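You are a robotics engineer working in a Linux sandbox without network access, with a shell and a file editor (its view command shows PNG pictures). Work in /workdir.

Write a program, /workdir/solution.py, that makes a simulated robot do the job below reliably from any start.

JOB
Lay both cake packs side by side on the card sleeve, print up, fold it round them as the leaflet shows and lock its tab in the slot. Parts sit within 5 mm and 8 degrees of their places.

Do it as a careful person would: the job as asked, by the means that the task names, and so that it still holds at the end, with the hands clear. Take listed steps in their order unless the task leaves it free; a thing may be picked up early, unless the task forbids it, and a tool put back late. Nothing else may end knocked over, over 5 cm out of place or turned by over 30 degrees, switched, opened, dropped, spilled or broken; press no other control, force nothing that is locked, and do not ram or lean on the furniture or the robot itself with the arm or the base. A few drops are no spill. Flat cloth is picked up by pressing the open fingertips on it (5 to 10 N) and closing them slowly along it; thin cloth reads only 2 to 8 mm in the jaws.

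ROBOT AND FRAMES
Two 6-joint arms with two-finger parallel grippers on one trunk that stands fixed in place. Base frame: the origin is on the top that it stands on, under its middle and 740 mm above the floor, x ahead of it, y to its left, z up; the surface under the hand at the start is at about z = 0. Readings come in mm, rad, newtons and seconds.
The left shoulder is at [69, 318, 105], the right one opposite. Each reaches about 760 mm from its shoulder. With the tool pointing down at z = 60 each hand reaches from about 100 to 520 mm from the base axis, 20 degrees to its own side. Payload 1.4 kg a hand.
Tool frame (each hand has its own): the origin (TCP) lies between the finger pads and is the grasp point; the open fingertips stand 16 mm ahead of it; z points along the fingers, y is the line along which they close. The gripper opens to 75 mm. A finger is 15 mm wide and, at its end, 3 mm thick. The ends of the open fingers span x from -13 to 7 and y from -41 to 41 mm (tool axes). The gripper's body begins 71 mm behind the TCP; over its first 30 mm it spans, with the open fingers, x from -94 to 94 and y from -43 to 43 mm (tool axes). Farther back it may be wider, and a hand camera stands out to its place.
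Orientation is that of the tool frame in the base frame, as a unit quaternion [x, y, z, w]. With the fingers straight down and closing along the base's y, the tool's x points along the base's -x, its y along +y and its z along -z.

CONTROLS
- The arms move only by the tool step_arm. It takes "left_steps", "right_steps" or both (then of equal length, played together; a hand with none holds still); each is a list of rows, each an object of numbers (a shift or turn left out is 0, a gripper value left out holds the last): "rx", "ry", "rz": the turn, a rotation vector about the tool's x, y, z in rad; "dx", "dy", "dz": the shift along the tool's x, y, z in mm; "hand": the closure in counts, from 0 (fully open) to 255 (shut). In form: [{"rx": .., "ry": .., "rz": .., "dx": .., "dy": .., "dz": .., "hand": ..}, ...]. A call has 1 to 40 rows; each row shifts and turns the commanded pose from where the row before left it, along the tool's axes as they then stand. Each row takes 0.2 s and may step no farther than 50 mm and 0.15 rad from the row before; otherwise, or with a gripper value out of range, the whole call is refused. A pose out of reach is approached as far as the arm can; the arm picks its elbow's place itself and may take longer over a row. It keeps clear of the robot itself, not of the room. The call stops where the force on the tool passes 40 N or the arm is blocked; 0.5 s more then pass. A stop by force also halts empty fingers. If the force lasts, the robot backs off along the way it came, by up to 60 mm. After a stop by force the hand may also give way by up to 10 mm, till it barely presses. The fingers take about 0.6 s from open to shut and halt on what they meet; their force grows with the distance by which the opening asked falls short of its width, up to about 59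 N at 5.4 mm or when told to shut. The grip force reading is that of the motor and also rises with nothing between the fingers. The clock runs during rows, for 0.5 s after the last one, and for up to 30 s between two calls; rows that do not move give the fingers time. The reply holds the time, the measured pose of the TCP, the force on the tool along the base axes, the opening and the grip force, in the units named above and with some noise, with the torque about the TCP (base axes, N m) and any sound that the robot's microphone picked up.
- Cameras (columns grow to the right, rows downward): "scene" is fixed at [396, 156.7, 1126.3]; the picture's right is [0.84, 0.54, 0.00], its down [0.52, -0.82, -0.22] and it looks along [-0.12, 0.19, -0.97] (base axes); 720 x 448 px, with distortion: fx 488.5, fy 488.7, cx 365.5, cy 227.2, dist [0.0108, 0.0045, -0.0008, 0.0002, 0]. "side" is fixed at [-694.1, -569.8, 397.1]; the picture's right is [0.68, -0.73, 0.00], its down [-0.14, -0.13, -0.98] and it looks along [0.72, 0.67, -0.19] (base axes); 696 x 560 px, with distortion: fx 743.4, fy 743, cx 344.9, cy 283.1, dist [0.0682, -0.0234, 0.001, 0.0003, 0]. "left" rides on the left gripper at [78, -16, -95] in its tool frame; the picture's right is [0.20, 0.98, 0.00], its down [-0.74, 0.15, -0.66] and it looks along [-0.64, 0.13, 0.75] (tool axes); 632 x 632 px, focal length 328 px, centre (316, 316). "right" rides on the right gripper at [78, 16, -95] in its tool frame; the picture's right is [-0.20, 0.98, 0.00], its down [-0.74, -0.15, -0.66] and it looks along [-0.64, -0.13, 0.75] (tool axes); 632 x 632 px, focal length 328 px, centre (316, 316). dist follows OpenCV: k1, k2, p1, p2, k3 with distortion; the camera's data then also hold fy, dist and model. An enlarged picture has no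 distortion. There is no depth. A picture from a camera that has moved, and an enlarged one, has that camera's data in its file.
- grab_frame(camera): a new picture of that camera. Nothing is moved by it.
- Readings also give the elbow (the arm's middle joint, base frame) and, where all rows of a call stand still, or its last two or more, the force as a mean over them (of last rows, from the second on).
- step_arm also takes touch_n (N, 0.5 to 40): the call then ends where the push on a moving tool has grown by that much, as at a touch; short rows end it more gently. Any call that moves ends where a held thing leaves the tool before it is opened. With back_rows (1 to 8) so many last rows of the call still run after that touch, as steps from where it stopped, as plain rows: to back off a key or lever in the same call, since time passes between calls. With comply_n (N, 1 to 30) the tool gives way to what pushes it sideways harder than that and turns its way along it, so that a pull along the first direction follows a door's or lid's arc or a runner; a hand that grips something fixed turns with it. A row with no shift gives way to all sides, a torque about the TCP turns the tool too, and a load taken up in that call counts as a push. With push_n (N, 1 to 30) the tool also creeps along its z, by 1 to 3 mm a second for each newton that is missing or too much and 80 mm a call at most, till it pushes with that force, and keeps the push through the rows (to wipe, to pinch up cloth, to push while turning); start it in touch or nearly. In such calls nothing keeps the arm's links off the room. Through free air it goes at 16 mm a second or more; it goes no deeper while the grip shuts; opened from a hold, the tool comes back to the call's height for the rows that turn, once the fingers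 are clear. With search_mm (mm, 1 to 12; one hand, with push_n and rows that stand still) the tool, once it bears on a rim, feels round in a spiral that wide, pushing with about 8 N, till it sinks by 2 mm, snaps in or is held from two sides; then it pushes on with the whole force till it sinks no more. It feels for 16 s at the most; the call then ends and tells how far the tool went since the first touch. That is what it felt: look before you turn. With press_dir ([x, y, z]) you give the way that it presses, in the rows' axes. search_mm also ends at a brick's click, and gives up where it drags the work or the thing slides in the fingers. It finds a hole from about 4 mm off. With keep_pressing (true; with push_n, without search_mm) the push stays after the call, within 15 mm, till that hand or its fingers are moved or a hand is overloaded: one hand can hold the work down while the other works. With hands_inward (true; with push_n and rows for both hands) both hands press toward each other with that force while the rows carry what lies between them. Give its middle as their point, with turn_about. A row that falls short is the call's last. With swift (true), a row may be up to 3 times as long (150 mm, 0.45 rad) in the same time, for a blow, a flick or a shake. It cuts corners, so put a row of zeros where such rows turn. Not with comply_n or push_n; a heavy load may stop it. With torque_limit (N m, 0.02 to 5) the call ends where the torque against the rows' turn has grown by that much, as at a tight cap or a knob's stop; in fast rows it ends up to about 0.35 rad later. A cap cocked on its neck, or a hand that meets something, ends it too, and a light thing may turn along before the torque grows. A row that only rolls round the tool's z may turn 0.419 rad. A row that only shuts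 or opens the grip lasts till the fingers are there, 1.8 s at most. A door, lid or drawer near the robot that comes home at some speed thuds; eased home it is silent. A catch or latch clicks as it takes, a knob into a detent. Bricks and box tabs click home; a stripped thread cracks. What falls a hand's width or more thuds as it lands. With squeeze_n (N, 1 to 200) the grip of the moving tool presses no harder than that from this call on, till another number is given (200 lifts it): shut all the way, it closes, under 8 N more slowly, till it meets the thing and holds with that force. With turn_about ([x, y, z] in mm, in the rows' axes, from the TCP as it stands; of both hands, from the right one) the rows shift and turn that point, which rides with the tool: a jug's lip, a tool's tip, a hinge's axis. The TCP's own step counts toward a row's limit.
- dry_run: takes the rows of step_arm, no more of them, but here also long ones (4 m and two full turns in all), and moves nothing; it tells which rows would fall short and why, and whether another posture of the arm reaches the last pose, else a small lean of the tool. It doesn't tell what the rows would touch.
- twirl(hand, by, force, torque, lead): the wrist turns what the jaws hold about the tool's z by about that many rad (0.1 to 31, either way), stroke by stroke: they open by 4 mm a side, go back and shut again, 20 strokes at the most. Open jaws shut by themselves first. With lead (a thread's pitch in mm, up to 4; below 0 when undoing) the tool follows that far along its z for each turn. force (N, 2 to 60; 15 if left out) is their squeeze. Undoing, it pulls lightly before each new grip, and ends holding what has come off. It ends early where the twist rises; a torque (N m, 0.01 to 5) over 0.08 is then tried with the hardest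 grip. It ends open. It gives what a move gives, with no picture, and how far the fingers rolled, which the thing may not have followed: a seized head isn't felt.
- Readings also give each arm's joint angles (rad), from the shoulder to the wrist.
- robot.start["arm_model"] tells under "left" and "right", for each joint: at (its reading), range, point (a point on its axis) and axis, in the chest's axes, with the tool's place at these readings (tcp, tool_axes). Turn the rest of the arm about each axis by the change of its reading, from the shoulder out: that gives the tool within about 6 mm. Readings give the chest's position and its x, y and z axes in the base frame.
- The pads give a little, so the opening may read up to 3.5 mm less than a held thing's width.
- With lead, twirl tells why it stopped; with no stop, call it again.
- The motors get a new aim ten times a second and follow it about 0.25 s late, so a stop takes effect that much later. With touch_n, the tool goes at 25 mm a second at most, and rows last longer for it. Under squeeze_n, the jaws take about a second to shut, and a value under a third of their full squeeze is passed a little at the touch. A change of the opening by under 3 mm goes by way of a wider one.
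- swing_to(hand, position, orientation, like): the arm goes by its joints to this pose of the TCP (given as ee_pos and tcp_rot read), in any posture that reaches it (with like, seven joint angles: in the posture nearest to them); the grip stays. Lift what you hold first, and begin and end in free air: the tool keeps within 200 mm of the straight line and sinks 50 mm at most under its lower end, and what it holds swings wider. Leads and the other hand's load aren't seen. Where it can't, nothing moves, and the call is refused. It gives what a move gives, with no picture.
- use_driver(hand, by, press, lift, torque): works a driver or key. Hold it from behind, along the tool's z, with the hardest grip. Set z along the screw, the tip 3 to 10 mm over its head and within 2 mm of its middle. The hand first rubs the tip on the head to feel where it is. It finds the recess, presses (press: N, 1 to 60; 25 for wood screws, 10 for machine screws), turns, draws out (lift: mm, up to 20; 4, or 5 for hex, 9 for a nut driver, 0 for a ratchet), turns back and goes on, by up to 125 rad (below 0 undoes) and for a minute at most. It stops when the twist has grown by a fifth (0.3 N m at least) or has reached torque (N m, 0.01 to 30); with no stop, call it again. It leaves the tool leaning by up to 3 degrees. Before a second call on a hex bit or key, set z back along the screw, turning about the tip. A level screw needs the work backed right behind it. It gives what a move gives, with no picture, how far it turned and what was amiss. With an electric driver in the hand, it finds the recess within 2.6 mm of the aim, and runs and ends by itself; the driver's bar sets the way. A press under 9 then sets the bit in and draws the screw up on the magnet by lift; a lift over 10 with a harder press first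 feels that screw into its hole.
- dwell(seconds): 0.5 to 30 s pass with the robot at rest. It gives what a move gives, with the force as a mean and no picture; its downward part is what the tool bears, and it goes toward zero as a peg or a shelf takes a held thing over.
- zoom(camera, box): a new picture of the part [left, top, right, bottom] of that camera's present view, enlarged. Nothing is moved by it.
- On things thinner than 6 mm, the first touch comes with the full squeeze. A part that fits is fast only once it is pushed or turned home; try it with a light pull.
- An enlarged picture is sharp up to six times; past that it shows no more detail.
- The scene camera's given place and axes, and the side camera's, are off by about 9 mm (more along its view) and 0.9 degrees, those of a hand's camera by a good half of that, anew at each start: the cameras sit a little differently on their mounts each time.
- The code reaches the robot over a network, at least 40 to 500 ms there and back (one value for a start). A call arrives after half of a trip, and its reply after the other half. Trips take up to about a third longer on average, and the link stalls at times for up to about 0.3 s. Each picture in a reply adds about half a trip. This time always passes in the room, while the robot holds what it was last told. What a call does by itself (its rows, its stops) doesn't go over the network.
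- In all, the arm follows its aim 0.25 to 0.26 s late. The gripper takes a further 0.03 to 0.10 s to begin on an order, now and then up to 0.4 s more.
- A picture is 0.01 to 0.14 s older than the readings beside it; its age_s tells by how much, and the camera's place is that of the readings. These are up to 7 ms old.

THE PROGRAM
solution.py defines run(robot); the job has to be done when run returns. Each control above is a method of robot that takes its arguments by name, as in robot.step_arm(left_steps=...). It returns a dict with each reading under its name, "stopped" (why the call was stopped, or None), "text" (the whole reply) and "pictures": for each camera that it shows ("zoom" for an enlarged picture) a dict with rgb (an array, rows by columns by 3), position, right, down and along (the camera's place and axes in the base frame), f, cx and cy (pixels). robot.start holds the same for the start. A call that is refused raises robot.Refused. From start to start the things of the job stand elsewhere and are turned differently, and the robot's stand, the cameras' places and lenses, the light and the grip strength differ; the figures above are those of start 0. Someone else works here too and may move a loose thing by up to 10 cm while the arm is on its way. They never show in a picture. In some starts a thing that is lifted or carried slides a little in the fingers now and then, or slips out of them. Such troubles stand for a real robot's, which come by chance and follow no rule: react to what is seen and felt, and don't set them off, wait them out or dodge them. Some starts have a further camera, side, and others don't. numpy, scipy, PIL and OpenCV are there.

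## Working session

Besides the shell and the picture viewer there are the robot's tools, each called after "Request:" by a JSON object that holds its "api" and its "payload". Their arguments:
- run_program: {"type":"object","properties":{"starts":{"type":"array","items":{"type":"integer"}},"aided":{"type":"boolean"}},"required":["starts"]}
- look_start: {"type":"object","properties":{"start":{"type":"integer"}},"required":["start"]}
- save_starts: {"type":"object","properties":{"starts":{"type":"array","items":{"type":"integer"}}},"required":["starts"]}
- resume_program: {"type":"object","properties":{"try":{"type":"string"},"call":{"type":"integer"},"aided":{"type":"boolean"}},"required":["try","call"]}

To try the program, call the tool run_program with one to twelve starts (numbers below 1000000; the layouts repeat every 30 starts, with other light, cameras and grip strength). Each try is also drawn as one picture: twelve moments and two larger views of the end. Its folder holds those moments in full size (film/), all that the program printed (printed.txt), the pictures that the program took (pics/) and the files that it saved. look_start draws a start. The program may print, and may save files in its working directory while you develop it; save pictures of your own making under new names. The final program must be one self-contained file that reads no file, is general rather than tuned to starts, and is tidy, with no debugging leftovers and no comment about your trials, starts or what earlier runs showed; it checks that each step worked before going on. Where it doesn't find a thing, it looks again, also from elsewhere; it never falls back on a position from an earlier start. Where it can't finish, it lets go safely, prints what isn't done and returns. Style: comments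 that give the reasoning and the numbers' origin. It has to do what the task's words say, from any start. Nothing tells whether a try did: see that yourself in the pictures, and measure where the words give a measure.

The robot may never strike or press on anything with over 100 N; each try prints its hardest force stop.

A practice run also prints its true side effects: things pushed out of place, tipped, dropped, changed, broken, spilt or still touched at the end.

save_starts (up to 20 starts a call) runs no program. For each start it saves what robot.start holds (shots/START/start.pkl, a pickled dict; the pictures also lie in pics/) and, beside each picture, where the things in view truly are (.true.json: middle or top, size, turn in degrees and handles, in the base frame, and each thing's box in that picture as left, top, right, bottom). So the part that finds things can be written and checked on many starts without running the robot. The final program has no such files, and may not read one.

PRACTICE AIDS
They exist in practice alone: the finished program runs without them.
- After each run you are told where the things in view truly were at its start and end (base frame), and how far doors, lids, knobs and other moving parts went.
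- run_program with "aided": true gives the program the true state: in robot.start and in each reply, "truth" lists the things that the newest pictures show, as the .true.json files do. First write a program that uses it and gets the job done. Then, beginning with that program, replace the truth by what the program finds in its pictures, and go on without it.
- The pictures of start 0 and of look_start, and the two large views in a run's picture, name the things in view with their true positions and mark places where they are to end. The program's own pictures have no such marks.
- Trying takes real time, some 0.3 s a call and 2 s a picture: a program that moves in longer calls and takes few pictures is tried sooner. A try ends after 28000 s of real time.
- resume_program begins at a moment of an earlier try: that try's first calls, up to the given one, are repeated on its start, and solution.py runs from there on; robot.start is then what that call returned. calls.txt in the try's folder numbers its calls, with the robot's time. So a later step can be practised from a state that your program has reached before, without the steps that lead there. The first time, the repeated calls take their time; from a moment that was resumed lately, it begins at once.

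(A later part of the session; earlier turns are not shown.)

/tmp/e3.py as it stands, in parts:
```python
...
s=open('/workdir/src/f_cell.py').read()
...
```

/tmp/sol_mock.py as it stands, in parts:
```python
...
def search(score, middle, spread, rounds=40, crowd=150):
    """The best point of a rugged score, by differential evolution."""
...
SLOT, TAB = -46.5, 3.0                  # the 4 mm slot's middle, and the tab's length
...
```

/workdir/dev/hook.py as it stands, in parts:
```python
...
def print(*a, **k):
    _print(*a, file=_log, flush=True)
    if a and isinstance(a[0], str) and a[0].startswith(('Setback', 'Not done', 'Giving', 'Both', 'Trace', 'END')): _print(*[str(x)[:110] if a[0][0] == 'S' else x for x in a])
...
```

```bash
cd /workdir; python3 - <<'EOF' | sed 's/np.float64//g'
import numpy as np
D={234:((450,492,116),(459,478,26),(436,522,26)),
235:((380,467,120),(390,450,-150),(365,493,-150)),
236:((436,537,132),(448,523,42),(415,560,-138)),
237:((408,458,113),(393,486,23),(415,441,-157)),
238:((395,467,134),(409,457,44),(374,493,-136)),
239:((463,519,127),(474,504,37),(444,544,-143)),
240:((358,408,114),(345,436,-156),(366,391,-156)),
241:((444,541,132),(455,527,-138),(421,564,-138)),
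242:((367,425,119),(374,412,-151),(350,456,-151)),
243:((396,438,111),(384,467,-159),(403,421,21)),
244:((453,491,119),(437,518,-151),(462,475,29)),
245:((170,-639,-166),(185,-636,104),(136,-648,-76))}
for k,(s,*ps) in D.items():
    a=np.radians(s[2]);R=np.array([[np.cos(a),np.sin(a)],[-np.sin(a),np.cos(a)]])
    o=sorted([(*(R@(np.array(p[:2])-s[:2])),(p[2]-s[2]-90+90)%180-90) for p in ps],reverse=True)
    print(k,[ (round(x-t,1),round(y,1),w) for (x,y,w),t in zip(o,(32.5,-17.5))])
EOF
for s in 239 241 242; do echo == $s; grep -n -i -E "thud|left the tool|crack" runs/081_start$s/calls.txt | cut -c1-260; done; for s in 225 227; do echo == $s; cat runs/080_start$s/printed.txt; done; head -5 runs/081_start242/calls.txt | cut -c1-250; grep -l -i thud runs/08[01]_start*/calls.txt
```

```text
234 [((0.6), (-0.6), 0), ((1.0), (-2.0), 0)]
235 [((-2.5), (-0.0), 0), ((-2.2), (-0.2), 0)]
236 [((-1.4), (0.2), 0), ((-0.9), (0.5), 0)]
237 [((-0.9), (2.9), 0), ((-0.9), (0.2), 0)]
238 [((0.8), (-3.0), 0), ((0.6), (-3.1), 0)]
239 [((-1.1), (0.1), 0), ((-1.1), (0.2), 0)]
240 [((-1.6), (0.5), 0), ((-1.3), (-0.4), 0)]
241 [((-0.0), (1.7), 0), ((-0.3), (1.2), 0)]
242 [((2.9), (-0.2), 0), ((2.7), (0.2), 0)]
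243 [((-1.1), (0.8), 0), ((-0.9), (-0.4), 0)]
244 [((-1.1), (0.9), 0), ((-0.9), (-0.1), 0)]
245 [((2.7), (0.5), 0), ((2.2), (0.7), 0)]
== 239
== 241
== 242
== 225
Setback: the fingers came down on something
Both packs are in the sleeve, and its tab is locked.
== 227
Setback: the fingers came down on something
Both packs are in the sleeve, and its tab is locked.
1 5.1 s step_arm
2 5.5 s grab_frame
3 14.2 s step_arm
4 14.5 s grab_frame
5 20.4 s step_arm
```

View /workdir/runs/081_start242/film.png

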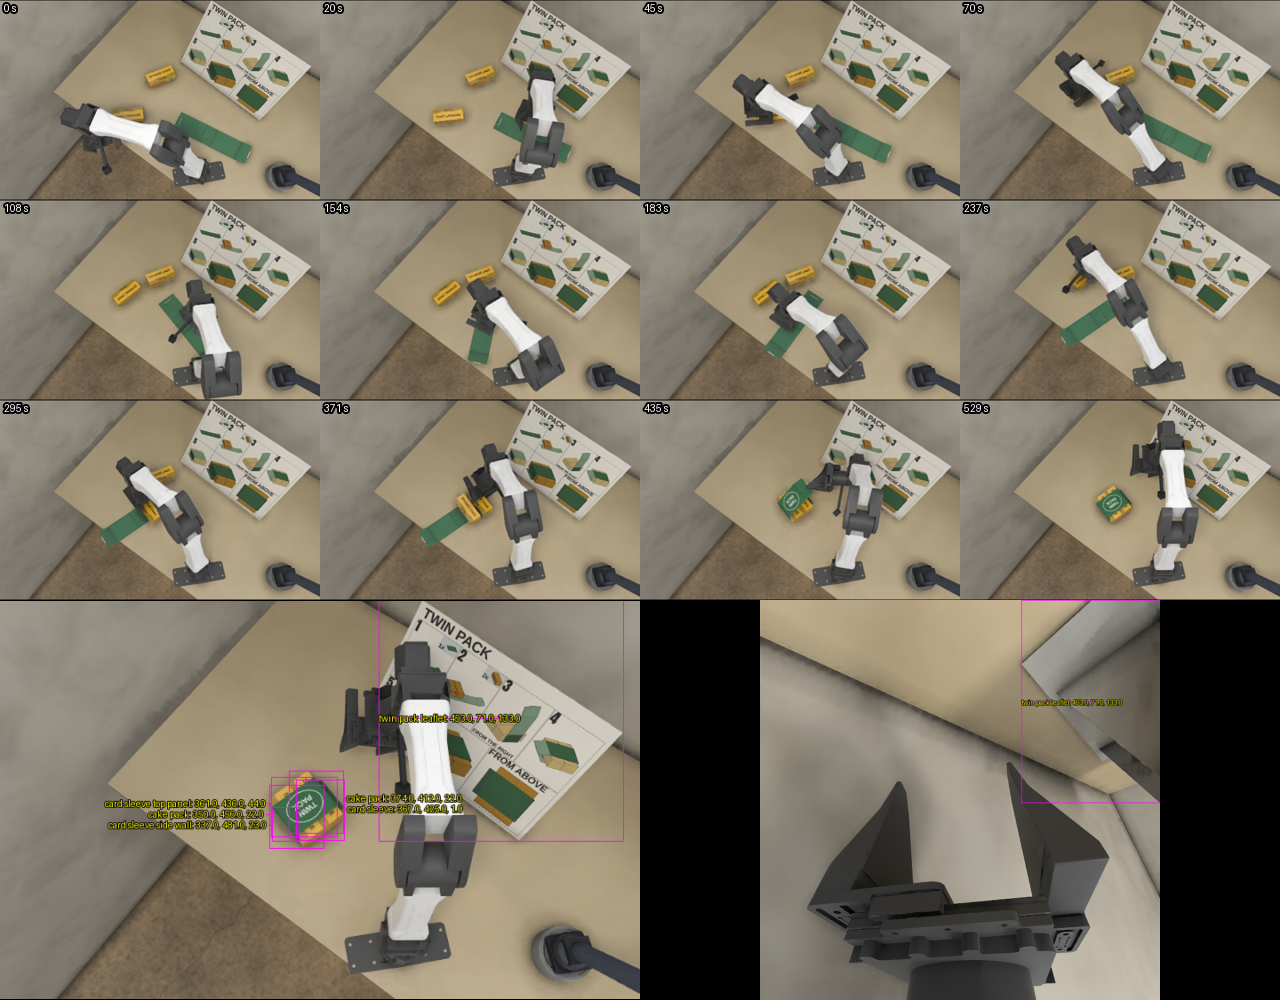

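```bash
cd /workdir; cat dev/lk.sh; cat dev/hook.py | head -90; ls -d runs/07[6-9]_start* | tr '\n' ' '
```

```text
cat $(ls -d runs/*_start$1 | tail -1)/log.txt | grep "dbg\|< crease\|< curl\|< lock\|< tuck\|click\|Setback" | grep -v "astride\|'creased" | cut -c1-220 | sed 's/miss[0-9.]* //; s/F[^T]* T\[[^]]*\]//; s/,22\/[0-9]*//g'


# ======================= dev hooks
import pickle, time as _time, traceback
np.set_printoptions(precision=1, suppress=True, linewidth=220)
TRUTH = {}
_print = print; _log = open('log.txt', 'w'); _T0 = _time.time()
def print(*a, **k):
    _print(*a, file=_log, flush=True)
    if a and isinstance(a[0], str) and a[0].startswith(('Setback', 'Not done', 'Giving', 'Both', 'Trace', 'END')): _print(*[str(x)[:110] if a[0][0] == 'S' else x for x in a])
LOG = []; FORCES = []; RESUME = None
class Spy:
    def __init__(s, robot):
        s._r = robot; s.start = robot.start; s.Refused = robot.Refused; s.n = 0; s.note(robot.start)
    def note(s, r):
        s.last = r
        for t in r.get('truth') or []:
            if t['name'] != 'cake pack': TRUTH[t['name']] = t
        P = [t for t in r.get('truth') or [] if t['name'] == 'cake pack']
        if r.get('truth'): TRUTH['packs'] = P
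        return r
    def __getattr__(s, k):
        def call(**kw):
            s.n += 1
            r = s.note(getattr(s._r, k)(**kw))
            if k == 'step_arm' and CELL:
                a = CELL[0].arm; FORCES.append((s.n, a.side, joints_for(pose_read(r, a.name), a.side), joints_for(a.aim, a.side), r[a.name + '_contact_force'], r[a.name + '_torque']))
            for l in r['text'].split('\n'):
                if l.startswith('heard'): print('   ', s.n, l)
            return r
        return call
def _sp(t): return np.r_[t['centre'][:2], rad(t['yaw'])]
def truth_line(B=None):
    if 'card sleeve' not in TRUTH: return ''
    S = flat(_sp(TRUTH['card sleeve'])); o = f"T{np.r_[S[:2,3], TRUTH['card sleeve']['yaw']].round().astype(int)}"
    if TRUTH['card sleeve']['tilt']: o += f" tilt{TRUTH['card sleeve']['tilt']}"
    o += ' f' + str([round(TRUTH.get('card sleeve ' + k, {}).get('now', -99)) for k in ('side wall', 'top panel', 'tab wall')])
    for t in TRUTH.get('packs', []):
        e = spot_of(inv(S) @ flat(_sp(t))); o += f" P({e[0]:.1f},{e[1]:.1f},{t['centre'][2]:.0f}/{np.degrees(e[2])%180:.0f}" + (f" tilt{t['tilt']}" if t['tilt'] else '') + ')'
    return o
def belief_line(c):
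    B = c.belief; th = B.things()
    if B.held: th[B.held] = c.tool() @ th[B.held]
    s = spot_of(th[0]); o = f"B{np.r_[s[:2], np.degrees(s[2])].round().astype(int)} f{np.degrees(B.folds()).round().astype(int)}"
    for T in th[1:]:
        e = spot_of(inv(th[0]) @ T); o += f" P({e[0]:.1f},{e[1]:.1f},{T[2,3]+20:.0f}/{np.degrees(e[2])%180:.0f})"
    return o
def overlay(B, p):
    im = p.rgb[..., ::-1].astype('B').copy(); im[p.blind, 2] = 120
    try:
        o = Outline(p, B.camera(p), B.boxes(p.joints), (0, 1, 2), p.blind); uv = B.predict(p, o, B.x); out, h = o.measure(p, uv, 3)
        for a, b, c in zip(uv, out, h): cv2.circle(im, tuple(np.int32(a + .5)), 1, (255, 0, 0) if c and not abs(b) < 2.4 else (0, 255, 0) if abs(b) < 2.4 else (0, 0, 255), -1)
    except Exception as e: print('overlay', e)
    return im
CELL = []
_see = Belief.see; _fit = Belief.fit; _depth = [0]
def fit(B, p, things):
    r = _fit(B, p, things); B._last = r[2], r[3]; return r
def see(B, p, things=(0, 1, 2)):
    if _depth[0]: return _see(B, p, things)
    c = CELL[0]; t0 = _time.process_time(); before = B.tool(c.arm.q); rel0 = inv(before) @ B.things()[0]
    state = pickle.dumps(B.__dict__)
    _depth[0] = 1
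    try: r = _see(B, p, things)
    finally: _depth[0] = 0
    n = c.robot.n; jump = (inv(B.things()[0]) @ B.tool(c.arm.q) - inv(rel0))[:3, 3]
    print(f"{n} see {'scene' if p.mount is None else 'hand'} {list(things)} ok{sorted(r[0])} no{sorted(r[1])} {B._last[0]}/{B._last[1]} {_time.process_time()-t0:.1f}s jump{jump} {belief_line(c)}\n        {truth_line()}")
    cv2.imwrite(f'ov{n:03d}.jpg', overlay(B, p))
    pickle.dump(dict(B=pickle.loads(state), things=things, p={k: (v.astype('B') if k == 'rgb' else v) for k, v in p.__dict__.items() if k in ('rgb', 'given', 'focal', 'centre', 'distortion', 'size', 'mount', 'joints')}, blind=np.packbits(p.blind), truth=dict(TRUTH)), open(f'see{n:03d}.pkl', 'wb'))
    return r
Belief.see = see; Belief.fit = fit
_learn = Arm.learn
def learn(a):
    LOG.append((a.goal.copy(), a.heading.copy(), joints_for(a.aim, a.side) - a.q, a.weight_torques(a.goal)))
    print(a.robot.n, 'travel miss %.1f' % a.miss(), 'lag', (joints_for(a.aim, a.side) - a.q) * 1e3, 'head', a.heading.astype(int), 'err', (a.goal - a.q) * 1e3)
    _learn(a)
Arm.learn = learn
_mr = Cell.measure_room
def mr(c):
    CELL[:] = [c]; _mr(c)
    print('room leaflet', c.leaflet[:2], np.degrees(c.leaflet[2]).round(), 'edges', c.room.table.inside(c.room.base), 'offsets', np.degrees(c.belief.x[:6]), 'shift', c.belief.x[Belief.AT['shift']], 'true leaflet', spot_of(flat(_sp(TRUTH['twin pack leaflet'])) @ shift(0, -96))[:2] if 'twin pack leaflet' in TRUTH else '')
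Cell.measure_room = mr

def tips_line(c):
    P = placed(inv(c.sleeve()) @ c.tool(), [[0, s * c.arm.width / 2, TIP] for s in (-1, 1)]); P = P[np.argsort(P[:, 0] + .3 * P[:, 2])]
    return f"B{P[0]} A{P[1]} w{c.arm.width} miss{c.arm.miss():.1f} F{c.robot.last.get(c.arm.name + '_contact_force')}"
def true_tab():
    try: return (panel_frames(rad([TRUTH['card sleeve ' + k]['now'] for k in ('side wall', 'top panel', 'tab wall')]))[3] @ shift(23.5))[[0, 2], 3]
    except KeyError: return ''
def debug(c, tag):
runs/076_start114 runs/076_start115 runs/076_start116 runs/077_start120 runs/077_start132 runs/077_start133 runs/077_start134 runs/077_start135 runs/077_start136 runs/077_start137 runs/077_start138 runs/077_start139 runs/077_start140 runs/077_start141 runs/077_start143 runs/078_start134 runs/078_start141 runs/078_start142 runs/078_start144 runs/078_start145 runs/078_start146 runs/078_start147 runs/078_start148 runs/078_start149 runs/078_start165 runs/079_start134 runs/079_start144 runs/079_start148 runs/079_start151 runs/079_start153 runs/079_start155 runs/079_start156 runs/079_start158 runs/079_start159 runs/079_start178 
```

```bash
cd /workdir; cat > dev/lean.py <<'EOF'
import glob,re,sys
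for d in sorted(sum((glob.glob(p) for p in sys.argv[1:]),[])):
    try: L=open(d+'/log.txt').read().split('\n')
    except FileNotFoundError: continue
    D=[l for l in L if 'dbg' in l]
    def tr(l):
        m=re.search(r"T\[[^]]*\][^f]* f\[([^]]*)\](.*)",l)
        if not m: return '?'
        P=sorted(float(x) for x in re.findall(r"P\((-?[\d.]+),",m.group(2)))
        return m.group(1).replace(' ','')+'|'+','.join('%.0f'%p for p in P)
    s0=[i for i,l in enumerate(D) if "'square', 0" in l]
    if not s0: print(d,'none'); continue
    E=D[s0[-1]:]
    tabs=[l for l in E if "'tab'" in l]
    sq=[l for l in E if "'square'" in l]
    last=[l for l in L if re.search(r"T\[[^]]*\][^f]* f\[",l)][-1]
    print(d[5:],' '.join(tr(l) for l in sq),' TAB',tr(tabs[0]) if tabs else '',len(tabs),tr(tabs[-1]) if tabs else '',' END',tr(last))
EOF
python3 dev/lean.py 'runs/07[6-9]_start*'; bash dev/lk.sh 148 | tail -14
```

```text
runs/077_start120 none
runs/077_start132 none
runs/077_start133 none
runs/077_start134 none
runs/077_start135 none
runs/077_start136 none
runs/077_start137 none
runs/077_start138 none
runs/077_start139 none
runs/077_start140 none
runs/077_start141 none
runs/077_start143 none
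runs/078_start134 none
runs/078_start141 none
runs/078_start142 none
runs/078_start144 none
runs/078_start145 none
runs/078_start146 none
runs/078_start147 none
runs/078_start148 none
runs/078_start149 none
runs/078_start165 none
runs/079_start134 none
runs/079_start144 none
runs/079_start148 none
runs/079_start151 none
runs/079_start153 none
runs/079_start155 none
runs/079_start156 none
runs/079_start158 none
runs/079_start159 none
runs/079_start178 none
76 dbg stroke [ 20.8  16.4 -19.8] read [ 22.   12.4 -19.8] true [ 14.8   2.4 -10. ] N12 way0 B[63.5  0.8  2.8] A[125.6   0.3   3.6] w62.1  f[0, 0, 20] P(-60.4,-96.7,20/28) P(85.8,
87 dbg stroke [ 1.7 15.7 -9.6] read [ 7.   9.9 -9.2] true [ 4.7  5.2 -6. ] N12 way0 B[62.6  0.6  2.6] A[124.8   0.7   3.7] w62.2  f[0, 0, 20] P(-54.6,-109.1,20/34) P(95.8,-141.5,20
135 dbg square [  2.  -26.3] true [252.5  15.8] B[-44.2  -1.1  19.8] A[24.2 -0.8 50.4] w75.0  f[0, 0, 20] P(33.1,1.1) P(-20.6,-0.7)
148 dbg ('pinched', 0) B[208.2   1.4  90.3] A[209.4   1.4  89.4] w1.5  f[15, 12, 23] P(34.0,0.6) P(-19.7,-1.2)
156 dbg ('depth', 35, array([ 8., 10., 12., 14., 16., 18., 20., 23.])) B[ 49.    2.5 161.2] A[ 49.6   2.5 162.6] w1.5  f[71, 15, 72] P(33.6,1.4) P(-19.7,-0.8)
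166 < crease B[27.6 50.4 80.5] A[ 61.   -3.4 120.8] w75.0  f[46, 19, 65] P(32.7,1.3) P(-19.7,-0.5)
171 dbg square [0] true [-72.5  22.8] B[-2.2  0.5 57.3] A[-2.2  0.5 57.3] w0.0  f[94, 78, 65] P(31.4,0.9) P(-19.7,-0.5)
174 dbg square [1] true [-71.8  19. ] B[-62.    0.6  73.6] A[ 1.5  1.2 57.6] w65.5  f[94, 79, 65] P(30.5,1.4) P(-20.6,-0.0)
180 dbg tab [-50.1  13.1 -46. ] true [-49.8  12.3] B[-51.7   3.1  25.6] A[-3.2  2.5 56.5] w57.5  f[88, 86, 89] P(30.5,1.4) P(-19.7,-0.5)
182 dbg tab [-45.9   8.2 -46. ] true [-45.7   7.7] B[-48.9   3.5  23.1] A[-5.1  3.2 53.7] w53.4  f[88, 88, 92] P(30.5,1.4) P(-19.7,-0.5)
184 dbg tab [-45.8   5.1 -46. ] true [-45.7   4.5] B[-49.5   3.9  21. ] A[-5.8  3.4 51.6] w53.4  f[88, 90, 91] P(30.5,1.4) P(-19.7,-0.5)
    185 heard: click
185 < tuck_in B[-49.5   3.2  18.2] A[-5.3  2.8 48.5] w53.6  f[89, 91, 88] P(30.5,1.4) P(-19.7,-0.5)
189 < lock B[-76.4  33.4  68.8] A[-19.7  -2.5 101.2] w74.5  f[89, 91, 88] P(30.5,1.4) P(-18.8,-1.0)
```

```bash
cd /workdir; sed -i "s/\"'square', 0\"/'square [0]'/; s/\"'tab'\"/'dbg tab'/; s/\"'square'\"/'dbg square'/" dev/lean.py; python3 dev/lean.py 'runs/07[6-9]_start*' 'runs/07[0-4]_start*' | grep -v none | cut -c1-190
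```

```text
070_start93 92,80,72|-19,33 94,78,71|-19,31  TAB 88,85,88|-19,31 4 86,92,88|-18,31  END 87,93,86|-18,-17,31,32
071_start93 93,79,82|-19,33 93,78,82|-19,33  TAB 91,82,89|-19,33 3 89,90,91|-19,33  END 90,90,90|-19,-18,33,33
072_start100 95,77,72|-20,31 95,76,71|-20,31  TAB 90,83,87|-20,31 4 88,91,89|-19,32  END 88,92,87|-19,-18,31,32
072_start101 94,79,70|-18,32 94,78,70|-18,32  TAB 89,85,85|-18,32 5 87,93,89|-18,32  END 87,93,89|-18,-17,32,32
072_start102 84,89,78|-20,34 80,92,72|-18,34  TAB 79,93,79|-17,34 5 82,96,84|-16,34  END 83,97,82|-16,-15,35,35
072_start103 94,77,71|-20,32 94,78,70|-20,32  TAB 88,85,87|-20,32 9 84,93,87|-17,33  END 85,95,85|-18,-16,33,34
072_start105 90,82,75|-16,34 90,83,75|-16,34  TAB 85,89,85|-16,34 3 84,95,84|-16,34  END 84,96,84|-16,-15,34,35
072_start106 96,75,82|-19,31 96,77,82|-20,30  TAB 94,77,95|-19,31 2 96,83,97|-20,30  END 96,84,95|-20,-18,30,32
072_start107 94,78,69|-19,32 94,79,68|-19,32  TAB 88,87,84|-19,32 6 86,92,90|-17,32  END 87,93,87|-17,-16,32,33
072_start108 96,75,78|-19,30 95,77,77|-19,31  TAB 90,83,91|-19,31 3 89,90,90|-19,31  END 89,91,89|-19,-17,31,31
072_start109 91,83,77|-20,30 95,80,76|-19,31  TAB 89,86,92|-19,31 2 89,88,92|-19,31  END 90,90,90|-19,-16,31,32
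072_start98 92,80,78|-17,32 92,80,78|-17,32  TAB 88,86,86|-17,32 8 84,95,86|-16,34  END 84,95,86|-16,-15,34,34
072_start99 94,78,80|-18,32 94,76,80|-18,32  TAB 92,84,86|-18,32 3 89,90,90|-18,32  END 88,91,89|-19,-18,32,32
074_start102 95,76,65|-20,30 95,77,65|-20,30  TAB 87,87,87|-20,30 5 88,90,90|-19,30  END 88,91,88|-19,-18,30,32
074_start103 95,78,66|-19,31 95,77,66|-19,31  TAB 89,84,87|-19,31 7 86,91,90|-18,33  END 87,93,87|-18,-17,33,33
074_start104 95,76,66|-19,31 95,76,66|-19,31  TAB 88,84,89|-19,31 7 87,92,90|-16,35  END 87,93,88|-17,-16,35,35
074_start106 90,80,70|-19,34 90,82,70|-19,34 90,81,70|-19,34  TAB 85,86,85|-19,34 3 85,94,86|-17,34  END 85,94,86|-17,-16,34,35
074_start110 83,88,69|-20,34 81,90,69|-20,34 84,88,69|-20,34  TAB 84,91,80|-19,34 4 82,95,86|-15,34  END 83,97,84|-15,-15,34,35
074_start111 95,77,68|-20,30 95,77,68|-20,30  TAB 88,82,92|-20,30 5 89,89,91|-20,30  END 89,91,89|-20,-19,30,32
074_start112 90,82,68|-16,35 90,82,68|-16,35 90,82,68|-16,35  TAB 85,87,84|-16,35 6 83,95,86|-16,35  END 83,96,84|-15,-15,35,35
074_start113 77,94,69|-16,34 70,102,61|-16,34 73,101,61|-16,34  TAB 76,97,73|-16,34 3 83,96,85|-16,34  END 83,97,84|-16,-15,34,35
074_start114 95,76,68|-19,31 95,76,68|-19,31  TAB 90,85,88|-19,31 8 83,96,85|-16,34  END 84,96,82|-16,-14,34,35
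074_start115 94,78,66|-20,32 94,80,66|-20,32  TAB 88,88,82|-20,32 4 87,93,89|-16,34  END 87,93,89|-16,-15,34,34
074_start116 95,77,65|-19,31 95,77,65|-19,31  TAB 88,86,85|-19,31 6 83,95,86|-15,34  END 83,96,84|-15,-15,34,35
074_start117 92,80,66|-20,31 93,79,66|-20,31  TAB 88,85,86|-20,31 4 87,91,89|-18,31  END 88,92,87|-18,-18,31,33
077_start120 96,76,65|-20,30 96,75,65|-20,30  TAB 91,82,88|-20,30 7 88,90,90|-19,31  END 88,92,89|-19,-18,31,32
077_start132 96,76,65|-20,30 96,78,65|-20,30  TAB 89,86,86|-20,30 5 88,90,91|-20,30  END 89,91,88|-20,-18,30,31
077_start133 96,76,65|-19,30 96,76,65|-19,30  TAB 89,82,88|-19,30 4 87,90,90|-19,32  END 88,92,88|-19,-18,31,32
077_start134 101,62,70|-23,27 101,63,70|-23,27 101,63,70|-23,27  TAB 101,78,81|-24,27 1 101,78,81|-24,27  END 58,44,72|-23,-23,28,28
077_start135 96,77,65|-19,31 96,78,65|-19,31  TAB 90,84,85|-19,31 4 88,88,92|-19,31  END 88,92,89|-20,-19,31,31
077_start136 96,76,64|-20,30 96,76,64|-20,30  TAB 89,84,87|-20,30 7 86,91,89|-17,33  END 86,94,86|-17,-16,33,34
077_start137 96,75,64|-19,31 96,74,64|-19,31  TAB 89,84,87|-19,31 5 88,89,92|-19,32  END 83,97,82|-16,-15,33,34
077_start138 96,77,64|-20,30 96,79,64|-20,30  TAB 90,86,85|-20,30 7 88,89,93|-20,31  END 91,89,90|-19,-18,31,32
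077_start139 94,80,64|-20,32 94,82,64|-20,32  TAB 89,86,84|-20,32 11 86,91,87|-18,32  END 86,94,85|-18,-14,32,33
077_start140 96,75,64|-20,30 95,75,64|-20,30  TAB 90,84,86|-20,30 6 87,92,88|-18,32  END 87,93,88|-18,-17,32,34
077_start141 96,77,62|-19,31 95,77,62|-19,31  TAB 91,82,87|-19,31 7 84,93,86|-16,34  END 85,95,84|-16,-16,34,34
077_start143 98,72,64|-21,29 98,74,64|-21,29  TAB 93,82,87|-21,29 16 85,92,87|-18,32  END 86,94,86|-18,-17,32,33
078_start134 96,78,67|-21,30 96,81,67|-20,30  TAB 91,87,84|-20,30 9 84,93,88|-16,34  END 84,95,85|-16,-16,34,34
078_start141 95,79,66|-20,30 95,79,66|-20,30  TAB 88,86,88|-20,30 18 82,95,86|-16,34  END 83,97,84|-16,-15,34,35
078_start142 95,78,64|-19,30 95,77,64|-19,31  TAB 91,82,82|-19,31 17 84,93,86|-17,34  END 85,95,85|-16,-16,34,34
078_start144 91,82,70|-20,30 91,82,69|-20,30 91,81,69|-20,30  TAB 84,88,81|-20,30 7 86,91,89|-18,31  END 87,93,87|-18,-17,32,33
078_start145 92,80,64|-18,33 92,80,64|-18,32  TAB 85,88,84|-18,32 5 85,93,87|-17,33  END 85,95,85|-17,-16,33,34
078_start146 95,76,65|-19,31 95,76,65|-19,31  TAB 88,85,88|-19,31 4 88,90,90|-19,31  END 88,92,90|-19,-18,31,32
078_start147 95,77,64|-20,31 95,75,64|-19,31  TAB 88,86,88|-19,31 4 87,91,90|-19,31  END 87,93,87|-19,-17,31,32
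078_start149 93,78,62|-21,32 93,82,62|-21,32  TAB 88,87,82|-20,32 6 85,94,88|-17,33  END 84,95,84|-16,-15,34,35
078_start165 96,78,62|-19,30 96,78,62|-19,30  TAB 90,84,86|-19,30 6 87,90,90|-19,31  END 87,93,88|-18,-18,32,32
079_start134 96,74,63|-20,30 96,75,63|-20,30  TAB 90,83,85|-20,30 4 88,90,91|-19,31  END 87,93,88|-19,-19,31,32
079_start144 96,74,64|-20,31 96,76,64|-20,31  TAB 92,82,85|-20,31 9 82,95,85|-16,34  END 83,97,84|-16,-14,35,35
079_start148 94,78,65|-20,31 94,79,65|-21,30  TAB 88,86,89|-20,30 3 88,90,91|-20,30  END 89,91,88|-19,-18,30,32
079_start151 96,76,65|-19,30 96,80,65|-19,30  TAB 89,86,86|-19,30 3 88,90,91|-19,32  END 88,92,89|-19,-18,31,32
079_start153 96,78,63|-20,30 96,78,63|-20,30  TAB 90,84,85|-20,30 5 88,90,91|-19,32  END 88,92,89|-19,-18,32,33
079_start155 96,77,65|-20,31 96,77,65|-20,31  TAB 88,86,88|-20,31 4 88,89,91|-20,31  END 89,91,90|-20,-19,31,31
079_start156 96,76,62|-20,30 96,78,62|-20,30  TAB 90,86,83|-20,30 5 87,90,90|-18,32  END 87,93,87|-18,-17,32,33
079_start158 94,76,64|-20,30 95,81,64|-20,30  TAB 88,87,87|-20,30 4 87,91,89|-18,32  END 88,92,87|-18,-18,32,32
079_start159 96,77,65|-19,30 96,76,65|-19,30  TAB 89,84,86|-19,30 4 88,89,91|-19,31  END 89,91,88|-19,-19,31,32
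079_start178 90,84,67|-16,33 88,86,67|-16,33 89,85,67|-16,33  TAB 82,92,81|-16,33 5 83,95,86|-16,34  END 84,96,85|-16,-14,35,35
```

```bash
cd /workdir; for d in 079_start144 078_start149 078_start134 079_start178 077_start137; do echo == $d; cat runs/$d/log.txt | grep "dbg\|< tuck\|click\|Setback" | sed -n '/square \[0\]/,$p' | cut -c1-220 | sed 's/miss[0-9.]* //; s/F[^T]* T\[[^]]*\]//; s/,22\/[0-9]*//g; s/  */ /g'; done
```

```text
== 079_start144
201 dbg square [0] true [-75.2 28.2] B[-1.5 0.5 57.5] A[-1.5 0.5 57.5] w0.0 f[96, 74, 64] P(-19.7,1.0) P(30.9,-1.1)
204 dbg square [1] true [-74.7 25. ] B[-65.6 -0.9 75.4] A[-1.6 -1. 58.6] w66.1 f[96, 76, 64] P(-19.7,1.0) P(30.9,-1.1)
210 dbg tab [-55.7 14.3 -46. ] true [-55.6 13.3] B[-57.1 1.7 26.7] A[-8.2 1.5 56.6] w57.3 f[92, 82, 85] P(-19.7,1.0) P(30.9,-1.1)
212 dbg tab [-53.3 10.6 -46. ] true [-53.3 9.8] B[-54.7 2.6 24.1] A[-10.8 2.1 54.3] w53.3 f[90, 85, 85] P(-19.7,1.0) P(30.9,-1.1)
214 dbg tab [-51.1 10.6 -46. ] true [-50.7 9.7] B[-52.7 3.4 24.2] A[-13.8 3.1 54.6] w49.4 f[87, 89, 85] P(-19.7,1.0) P(30.9,-1.1)
216 dbg tab [-47.7 7.5 -46. ] true [-47.2 6.8] B[-50.6 3.1 22.1] A[-16.3 3.1 52.8] w46.0 f[88, 89, 90] P(-18.8,0.6) P(30.9,-1.1)
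219 dbg tab [-51.1 5.2 -46. ] true [-52.9 6.2] B[-55. 1.2 22.2] A[-22.6 2.4 53. ] w44.7 f[89, 88, 83] P(-15.7,1.8) P(34.0,-0.4)
221 dbg tab [-51. 6.4 -46. ] true [-50.2 5.3] B[-52.8 2.1 21.4] A[-24. 3. 52.] w42.0 f[87, 91, 84] P(-15.7,1.8) P(34.0,-0.4)
223 dbg tab [-50.1 6.3 -46. ] true [-49.4 5.2] B[-51.7 3.7 21.3] A[-22.8 4.5 51.9] w42.0 f[86, 92, 84] P(-15.7,1.8) P(34.0,-0.4)
225 dbg tab [-47.2 5.9 -46. ] true [-46.7 5.1] B[-49.1 4.1 21. ] A[-20.4 4.9 51.7] w42.0 f[82, 95, 84] P(-15.7,1.8) P(34.0,-0.4)
227 dbg tab [-46.7 6. -46. ] true [-46.2 5.1] B[-48.4 4.6 21.2] A[-19.6 5.4 51.7] w42.0 f[82, 95, 85] P(-15.7,1.8) P(34.0,-0.4)
 228 heard: click
228 < tuck_in B[-48.5 5. 17. ] A[-19.5 5.8 47.4] w42.0 f[83, 97, 84] P(-15.7,1.8) P(34.9,-0.8)
== 078_start149
193 dbg square [0] true [-73.6 25.7] B[-1.9 -0.8 58. ] A[-1.9 -0.8 58. ] w0.0 f[93, 78, 62] P(31.9,1.2) P(-20.6,-0.0)
196 dbg square [1] true [-71.9 16.6] B[-63.2 0.1 72.8] A[ 0.8 0.3 56.3] w66.1 f[93, 82, 62] P(31.9,1.2) P(-20.6,-0.0)
202 dbg tab [-55. 12.4 -46. ] true [-54.5 11.7] B[-55.5 1.6 24.9] A[-7.1 0.7 55.4] w57.2 f[88, 87, 82] P(31.9,1.2) P(-19.8,-0.7)
204 dbg tab [-50.9 8.1 -46. ] true [-50.5 7.5] B[-52.3 2.5 22.9] A[-8.8 1.9 53.2] w53.0 f[87, 89, 85] P(31.9,1.2) P(-18.4,-0.5)
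207 dbg tab [-47.1 6.9 -46. ] true [-46.6 6.6] B[-47.4 0.4 23. ] A[-9.5 0.1 53. ] w48.3 f[85, 91, 88] P(31.9,1.2) P(-17.7,-1.1)
209 dbg tab [-47.3 6.4 -46. ] true [-46.7 6.2] B[-49. 2. 21.9] A[-11.5 1.6 52.3] w48.3 f[85, 92, 88] P(31.9,1.2) P(-17.7,-1.1)
211 dbg tab [-47.2 5.8 -46. ] true [-46.6 5.5] B[-49.2 1.5 20.8] A[-11.9 1.1 51.6] w48.3 f[85, 92, 88] P(31.9,1.2) P(-17.7,-1.1)
214 dbg tab [-45.8 2.8 -46. ] true [-45. 2.4] B[-47.8 2.3 20. ] A[-13.6 2. 49.6] w45.2 f[85, 94, 88] P(33.3,1.4) P(-17.0,-0.4)
 215 heard: click
215 < tuck_in B[-50.4 3.4 15.1] A[-12.4 2.9 47.2] w49.8 f[84, 95, 84] P(34.8,0.7) P(-14.8,-1.1)
== 078_start134
332 dbg square [0] true [-71.8 16.9] B[-2.2 -1. 57. ] A[-2.2 -1. 57. ] w0.0 f[96, 78, 67] P(-20.8,0.3) P(30.0,0.5)
335 dbg square [1] true [-70.1 9.8] B[-63. 0.6 69.2] A[ 1.2 0.3 53.7] w66.0 f[96, 81, 67] P(-20.0,-0.3) P(30.0,0.5)
341 dbg tab [-54. 5.3 -46. ] true [-53.7 4.4] B[-53.5 2.9 23.7] A[-5.4 2.8 54.5] w57.1 f[91, 87, 84] P(-20.0,-0.3) P(30.0,0.5)
343 dbg tab [-49.8 4.2 -46. ] true [-49.5 3.8] B[-50.1 3.2 23.2] A[-6.8 3. 53.8] w53.0 f[89, 90, 86] P(-20.0,-0.3) P(30.0,0.5)
345 dbg tab [-48.1 2.4 -46. ] true [-47.8 1.9] B[-49.4 3.9 22.2] A[-9.8 4. 52.9] w50.1 f[89, 90, 88] P(-20.0,-0.3) P(30.0,0.5)
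347 dbg tab [-48.8 4.3 -46. ] true [-48.4 3.7] B[-49. 3.4 24.3] A[-9.4 3.5 55. ] w50.1 f[89, 89, 88] P(-20.0,-0.3) P(30.0,0.5)
349 dbg tab [-47.7 7.2 -46. ] true [-47.4 6.6] B[-49.3 3.2 25.1] A[-11.6 3.3 55.8] w48.6 f[89, 88, 91] P(-20.0,-0.3) P(30.0,0.5)
352 dbg tab [-49.7 6.2 -46. ] true [-49.1 5.6] B[-50.6 2.2 23.9] A[-14.6 2.2 55.2] w47.7 f[89, 88, 88] P(-19.4,0.8) P(30.0,-0.1)
354 dbg tab [-47.2 5.3 -46. ] true [-46.6 4.7] B[-49.1 3.3 23.8] A[-16.7 3.4 54.8] w44.9 f[89, 89, 91] P(-19.4,0.8) P(30.0,-0.1)
356 dbg tab [-48. 5.8 -46. ] true [-47.2 5.3] B[-49.8 3.1 24. ] A[-18.8 3. 54.8] w43.8 f[90, 88, 91] P(-15.8,0.6) P(34.2,0.5)
359 dbg tab [-46.3 6.6 -46. ] true [-45.6 5.9] B[-47.6 3.5 24.1] A[-18.6 3.2 55.5] w42.8 f[84, 93, 88] P(-15.8,0.6) P(34.2,0.5)
 360 heard: click
360 < tuck_in B[-48.4 4.2 19.8] A[-19.6 4. 50.6] w42.2 f[84, 95, 85] P(-15.8,0.6) P(34.2,0.5)
== 079_start178
181 dbg square [0] true [-78.1 23.6] B[-2. -0.5 57. ] A[-2. -0.5 57. ] w0.0 f[99, 73, 62] P(-22.7,0.2) P(28.2,1.5)
184 dbg square [1] true [-78.7 27.5] B[-61.2 -2.8 76.1] A[ 2.8 -2.5 59.8] w66.1 f[99, 71, 62] P(-22.7,0.2) P(27.6,0.7)
190 dbg tab [-55.2 16.1 -46. ] true [-55. 15.4] B[-57.9 2.2 28.1] A[-9.3 1.5 58.8] w57.4 f[94, 78, 90] P(-22.7,0.2) P(27.6,0.7)
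193 dbg tab [-51.3 10.3 -46. ] true [-50.9 9.4] B[-54.6 0.9 25. ] A[-8.7 0.7 57.5] w56.2 f[92, 83, 91] P(-22.7,0.2) P(27.6,0.7)
196 dbg tab [-51.2 9.6 -46. ] true [-50.5 8.9] B[-52. 1.4 23.8] A[-14.9 1.3 53.4] w47.5 f[92, 84, 90] P(-22.0,1.0) P(28.2,1.5)
198 dbg tab [-52.1 7. -46. ] true [-51.1 6.5] B[-54.1 1.1 22.7] A[-20. 1. 53.5] w46.0 f[90, 87, 86] P(-20.6,1.0) P(29.7,1.6)
200 dbg tab [-47.8 4.5 -46. ] true [-46.8 4.3] B[-51.3 0.6 22. ] A[-22.5 0.7 52.3] w41.8 f[91, 87, 92] P(-19.8,0.4) P(29.7,1.6)
202 dbg tab [-47.9 4.6 -46. ] true [-46.8 4.3] B[-51.5 0.3 22.3] A[-22.7 0.4 52.5] w41.8 f[91, 87, 92] P(-21.3,0.3) P(28.2,1.5)
204 dbg tab [-47.8 3.4 -46. ] true [-46.7 3.4] B[-52.7 1. 20.7] A[-24. 1. 51.1] w41.8 f[90, 88, 92] P(-21.3,-0.1) P(28.2,2.0)
206 dbg tab [-47.6 3.3 -46. ] true [-46.7 3.2] B[-50.8 1. 20.5] A[-22.2 1. 51.1] w41.8 f[90, 88, 92] P(-20.6,0.7) P(29.6,2.1)
208 dbg tab [-47.6 3.4 -46. ] true [-46.7 3.4] B[-51. 1.2 20.4] A[-22.5 1.2 50.9] w41.8 f[90, 88, 92] P(-20.6,0.7) P(29.6,2.1)
210 dbg tab [-47.5 3.4 -46. ] true [-46.7 3.4] B[-50.9 1. 20.8] A[-22.4 0.9 51.3] w41.8 f[90, 88, 92] P(-21.3,-0.1) P(29.0,1.3)
212 dbg tab [-47.7 3.4 -46. ] true [-46.6 3.2] B[-50.9 0.8 20.6] A[-22.4 1. 51.1] w41.8 f[90, 88, 92] P(-19.8,0.0) P(29.6,2.1)
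214 dbg tab [-47.5 3.3 -46. ] true [-46.6 3.4] B[-50.7 1.3 20.8] A[-22.1 1.5 51.3] w41.8 f[90, 88, 92] P(-19.8,0.0) P(30.4,1.4)
216 dbg tab [-47.3 3.5 -46. ] true [-46.6 3.4] B[-51. 1.5 20.6] A[-22.4 1.7 51.1] w41.8 f[90, 88, 92] P(-20.6,0.7) P(29.6,2.1)
218 dbg tab [-47.4 3.4 -46. ] true [-46.5 3.2] B[-50.9 1.2 20.5] A[-22.3 1.5 51. ] w41.8 f[90, 88, 92] P(-20.6,0.3) P(29.6,2.6)
220 dbg tab [-47.6 3.4 -46. ] true [-46.5 3.4] B[-51. 1.3 20.3] A[-22.4 1.6 50.8] w41.8 f[90, 88, 92] P(-21.3,-0.4) P(28.9,1.8)
222 dbg tab [-47.3 3.4 -46. ] true [-46.4 3.2] B[-50.7 1.5 20.5] A[-22.1 1.8 51. ] w41.8 f[90, 88, 92] P(-20.6,0.3) P(29.6,2.6)
224 dbg tab [-47.2 3.4 -46. ] true [-46.4 3.4] B[-50.5 1.6 20.6] A[-22. 2. 51.2] w41.8 f[90, 88, 92] P(-20.6,0.3) P(29.6,2.6)
226 dbg tab [-47.4 3.6 -46. ] true [-46.4 3.4] B[-50.9 1.3 20.7] A[-22.3 1.6 51.2] w41.8 f[90, 88, 92] P(-20.6,0.3) P(29.6,2.6)
228 dbg tab [-47.3 3.5 -46. ] true [-46.4 3.2] B[-51. 1.5 20.6] A[-22.4 1.8 51.1] w41.8 f[90, 88, 92] P(-20.6,0.3) P(28.9,1.8)
230 dbg tab [-47.2 3.5 -46. ] true [-46.4 3.4] B[-50.8 1.2 20.6] A[-22.3 1.5 51.1] w41.8 f[90, 88, 92] P(-20.6,0.3) P(28.9,1.8)
232 dbg tab [-47.4 3.5 -46. ] true [-46.4 3.4] B[-50.7 1. 20.5] A[-22.2 1.5 51. ] w41.8 f[90, 88, 92] P(-19.8,-0.3) P(29.7,1.2)
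234 dbg tab [-47.3 3.5 -46. ] true [-46.4 3.4] B[-50.7 1.1 20.4] A[-22.1 1.6 51. ] w41.8 f[90, 88, 92] P(-19.8,-0.3) P(29.7,1.2)
236 dbg tab [-47.2 3.6 -46. ] true [-46.3 3.2] B[-50.4 0.5 20.6] A[-21.9 1. 51.2] w41.8 f[90, 89, 92] P(-20.6,0.3) P(28.9,1.8)
238 dbg tab [-47.3 3.3 -46. ] true [-46.3 3.2] B[-50.3 0.3 20.5] A[-21.7 0.7 50.9] w41.8 f[90, 89, 91] P(-20.6,0.3) P(28.9,1.8)
239 < tuck_in B[-48.7 0.1 19.9] A[-20.2 0.4 50.4] w41.8 f[90, 89, 91] P(-20.6,0.3) P(29.7,1.2)
Setback: stopped in row 3 (left hand): the held thing left the tool; the commanded pose is now the measured one
249 dbg square [0] true [ 39.4 115.3] B[-1.9 -0.6 58.4] A[-1.9 -0.6 58.4] w0.0 f[28, 71, 97] P(-16.4,0.7) P(33.3,0.8)
Setback: the top cannot be made out
259 dbg square [0] true [-67.4 18.7] B[-1.7 -0. 57.3] A[-1.7 -0. 57.3] w0.0 f[90, 84, 67] P(-16.4,0.7) P(33.3,0.8)
262 dbg square [1] true [-65.9 18.7] B[-62.8 0.2 74.7] A[ 0.6 0.3 58.3] w65.4 f[88, 86, 67] P(-16.4,0.7) P(33.3,0.8)
264 dbg square [2] true [-66.7 18.8] B[-65.7 0.3 75.3] A[-2.3 0.4 58.9] w65.4 f[89, 85, 67] P(-16.4,0.7) P(33.3,0.8)
270 dbg tab [-51.6 12.8 -46. ] true [-51.3 12.1] B[-52.4 1.5 25.7] A[-7.4 1. 56. ] w54.3 f[82, 92, 81] P(-16.4,0.7) P(33.3,0.8)
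272 dbg tab [-48.8 9.5 -46. ] true [-48.3 9. ] B[-50.1 0.3 24.4] A[-9.9 0.1 55. ] w50.5 f[82, 93, 84] P(-16.4,0.7) P(33.3,0.8)
274 dbg tab [-47.4 8. -46. ] true [-46.8 7.4] B[-49. -0.2 23.5] A[-11.2 -0.4 54.1] w48.6 f[83, 94, 85] P(-16.4,0.7) P(33.3,0.8)
276 dbg tab [-47.1 5.8 -46. ] true [-46.3 5.3] B[-48.9 -0.3 22.1] A[-12.2 -0.4 52.8] w47.9 f[83, 94, 86] P(-16.4,0.7) P(33.9,1.5)
278 dbg tab [-46.3 5.3 -46. ] true [-45.8 4.8] B[-48.3 0.4 21.8] A[-12.9 0.1 52.3] w46.7 f[83, 95, 86] P(-15.6,0.1) P(33.9,1.5)
 279 heard: click
279 < tuck_in B[-48.6 1.4 17.9] A[-13.2 1.2 48.4] w46.7 f[84, 96, 85] P(-15.6,0.1) P(33.9,1.5)
== 077_start137
210 dbg square [0] true [-75. 25.9] B[-1.8 -0.3 56.4] A[-1.8 -0.3 56.4] w0.0 f[96, 75, 64] P(30.6,1.3) P(-19.2,-0.9)
213 dbg square [1] true [-75.2 28.2] B[-62.2 -2.1 75.5] A[ 1.3 -2.4 59.5] w65.5 f[96, 74, 64] P(30.6,1.3) P(-19.2,-0.9)
219 dbg tab [-53.2 13.5 -45.8] true [-52.6 13.1] B[-54.7 -0.6 27.1] A[-6.7 -0.9 57.1] w56.6 f[89, 84, 87] P(30.6,1.3) P(-19.2,-0.9)
221 dbg tab [-49.8 9.2 -45.8] true [-49.4 8.7] B[-52. -0.2 23.9] A[-7.9 -0.6 54.6] w53.7 f[87, 88, 87] P(30.6,1.3) P(-19.2,-0.9)
224 dbg tab [-49.2 9.1 -45.8] true [-48.7 8.8] B[-51.7 -1.4 24.2] A[-11.2 -1.3 54.7] w50.7 f[87, 88, 88] P(32.0,1.5) P(-18.6,-0.1)
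226 dbg tab [-46.6 7.6 -45.8] true [-46.1 7.3] B[-50.2 -1.4 23.7] A[-13.2 -1.4 54. ] w47.8 f[88, 89, 92] P(32.0,1.5) P(-18.6,-0.1)
228 dbg tab [-46.2 6.7 -45.8] true [-45.6 6.4] B[-49.8 -1.1 22.8] A[-12.9 -1.2 53.2] w47.8 f[88, 89, 92] P(32.0,1.5) P(-18.6,-0.1)
 229 heard: click
229 < tuck_in B[-49. -0.4 17.6] A[-12.9 -0.6 48.1] w47.3 f[83, 97, 82] P(34.2,1.1) P(-15.6,-1.0)
```

```bash
cd /workdir; cat > solution.py <<'EOF'
import numpy as np
def c(w): return int(round(255*(1-w/75)))
def run(robot):
    k=[0]
    def trace(tag,rows,**o):
        r=robot.step_arm(left_steps=rows,**o); t0=r['time_s']; out=[f"{r['left_grip_width']:.1f}"]
        for _ in range(5):
            try: r=robot.grab_frame(camera='left'); out.append(f"{r['time_s']-t0:.2f}:{r['left_grip_width']:.1f}")
            except KeyError: r=robot.dwell(seconds=0.5); out.append(f"d{r['time_s']-t0:.2f}:{r['left_grip_width']:.1f}")
            if _==2: break
        print(tag,' '.join(out))
    for sq in (200,4):
        robot.step_arm(left_steps=[{'hand':c(62)},{}],squeeze_n=sq)
        w=62
        for d in (4,1.2,4,1.2,2.4,0.6,3.3,1.2,1.2):
            w-=d; k[0]+=1
            trace(f"sq{sq} to {w:.1f} by {d}",[{'hand':c(w),'dx':0.5*(-1)**k[0]}])
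EOF
```

```text
(no output)
```

Request:
{"api": "run_program", "payload": {"starts": [144], "aided": true}}

```text
start 144: the program ran to its end; ended at 85 s after 128 calls; force stops 0; side effects: none; picture: runs/082_start144/film.png
truly, at the start (base frame, mm): card sleeve middle [239.0, 244.0, 1.0], turned 131.0 degrees; cake pack middle [264.0, 397.0, 20.0], turned -53.0 degrees; cake pack middle [372.0, 430.0, 20.0], turned -41.0 degrees; card sleeve tab wall middle [86.0, 418.0, 8.0], turned to 20.0 degrees (shut 90.0, open 0.0); twin pack leaflet middle [361.0, -6.0, 133.0], turned -145.0 degrees; card sleeve top panel middle [135.0, 362.0, 1.0], turned to -0.0 degrees (shut 90.0, open 0.0); card sleeve side wall middle [184.0, 306.0, 1.0], turned to -0.0 degrees (shut 90.0, open 0.0)
truly, at the end (base frame, mm): card sleeve middle [239.0, 244.0, 1.0], turned 131.0 degrees; cake pack middle [264.0, 397.0, 20.0], turned -53.0 degrees; cake pack middle [372.0, 430.0, 20.0], turned -41.0 degrees; card sleeve tab wall middle [86.0, 418.0, 8.0], turned to 20.0 degrees (shut 90.0, open 0.0); twin pack leaflet middle [361.0, -6.0, 133.0], turned -145.0 degrees; card sleeve top panel middle [135.0, 362.0, 1.0], turned to -0.0 degrees (shut 90.0, open 0.0); card sleeve side wall middle [184.0, 306.0, 1.0], turned to -0.0 degrees (shut 90.0, open 0.0)
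truly, parts that move: card sleeve tab wall turns from 90 (shut) to 0 (open) degrees: 20 at the start, 20 to 20 on the way, 20 at the end; card sleeve top panel turns from 90 (shut) to 0 (open) degrees: -0 at the start, -0 to -0 on the way, -0 at the end; card sleeve side wall turns from 90 (shut) to 0 (open) degrees: -0 at the start, -0 to -0 on the way, -0 at the end
sq200 to 58.0 by 4 58.0 d1.10:58.0 d2.30:58.0 d3.50:58.0
sq200 to 56.8 by 1.2 56.9 d1.20:56.9 d2.30:56.9 d3.50:56.9
sq200 to 52.8 by 4 52.9 d1.20:52.9 d2.40:52.9 d3.50:52.9
sq200 to 51.6 by 1.2 51.4 d1.20:51.4 d2.30:51.4 d3.50:51.4
sq200 to 49.2 by 2.4 49.6 d1.20:49.6 d2.40:49.6 d3.60:49.6
sq200 to 48.6 by 0.6 48.5 d1.20:48.5 d2.30:48.5 d3.50:48.5
sq200 to 45.3 by 3.3 45.6 d1.10:45.6 d2.30:45.6 d3.50:45.6
sq200 to 44.1 by 1.2 44.1 d1.20:44.1 d2.40:44.1 d3.50:44.1
sq200 to 42.9 by 1.2 43.0 d1.20:43.0 d2.30:43.0 d3.50:43.0
sq4 to 58.0 by 4 58.0 d1.20:58.0 d2.30:58.0 d3.50:58.0
sq4 to 56.8 by 1.2 56.9 d1.10:56.9 d2.30:56.9 d3.50:56.9
sq4 to 52.8 by 4 52.9 d1.20:52.9 d2.40:52.9 d3.50:52.9
sq4 to 51.6 by 1.2 48.9 d1.10:51.0 d2.30:51.0 d3.50:51.0
sq4 to 49.2 by 2.4 50.0 d1.20:50.0 d2.40:50.0 d3.50:50.0
sq4 to 48.6 by 0.6 46.0 d1.20:48.9 d2.30:48.9 d3.50:48.9
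sq4 to 45.3 by 3.3 44.9 d1.10:44.9 d2.30:44.9 d3.50:44.9
sq4 to 44.1 by 1.2 44.9 d1.20:44.9 d2.40:44.9 d3.50:44.9
sq4 to 42.9 by 1.2 42.6 d1.20:42.6 d2.30:42.6 d3.50:42.6
```

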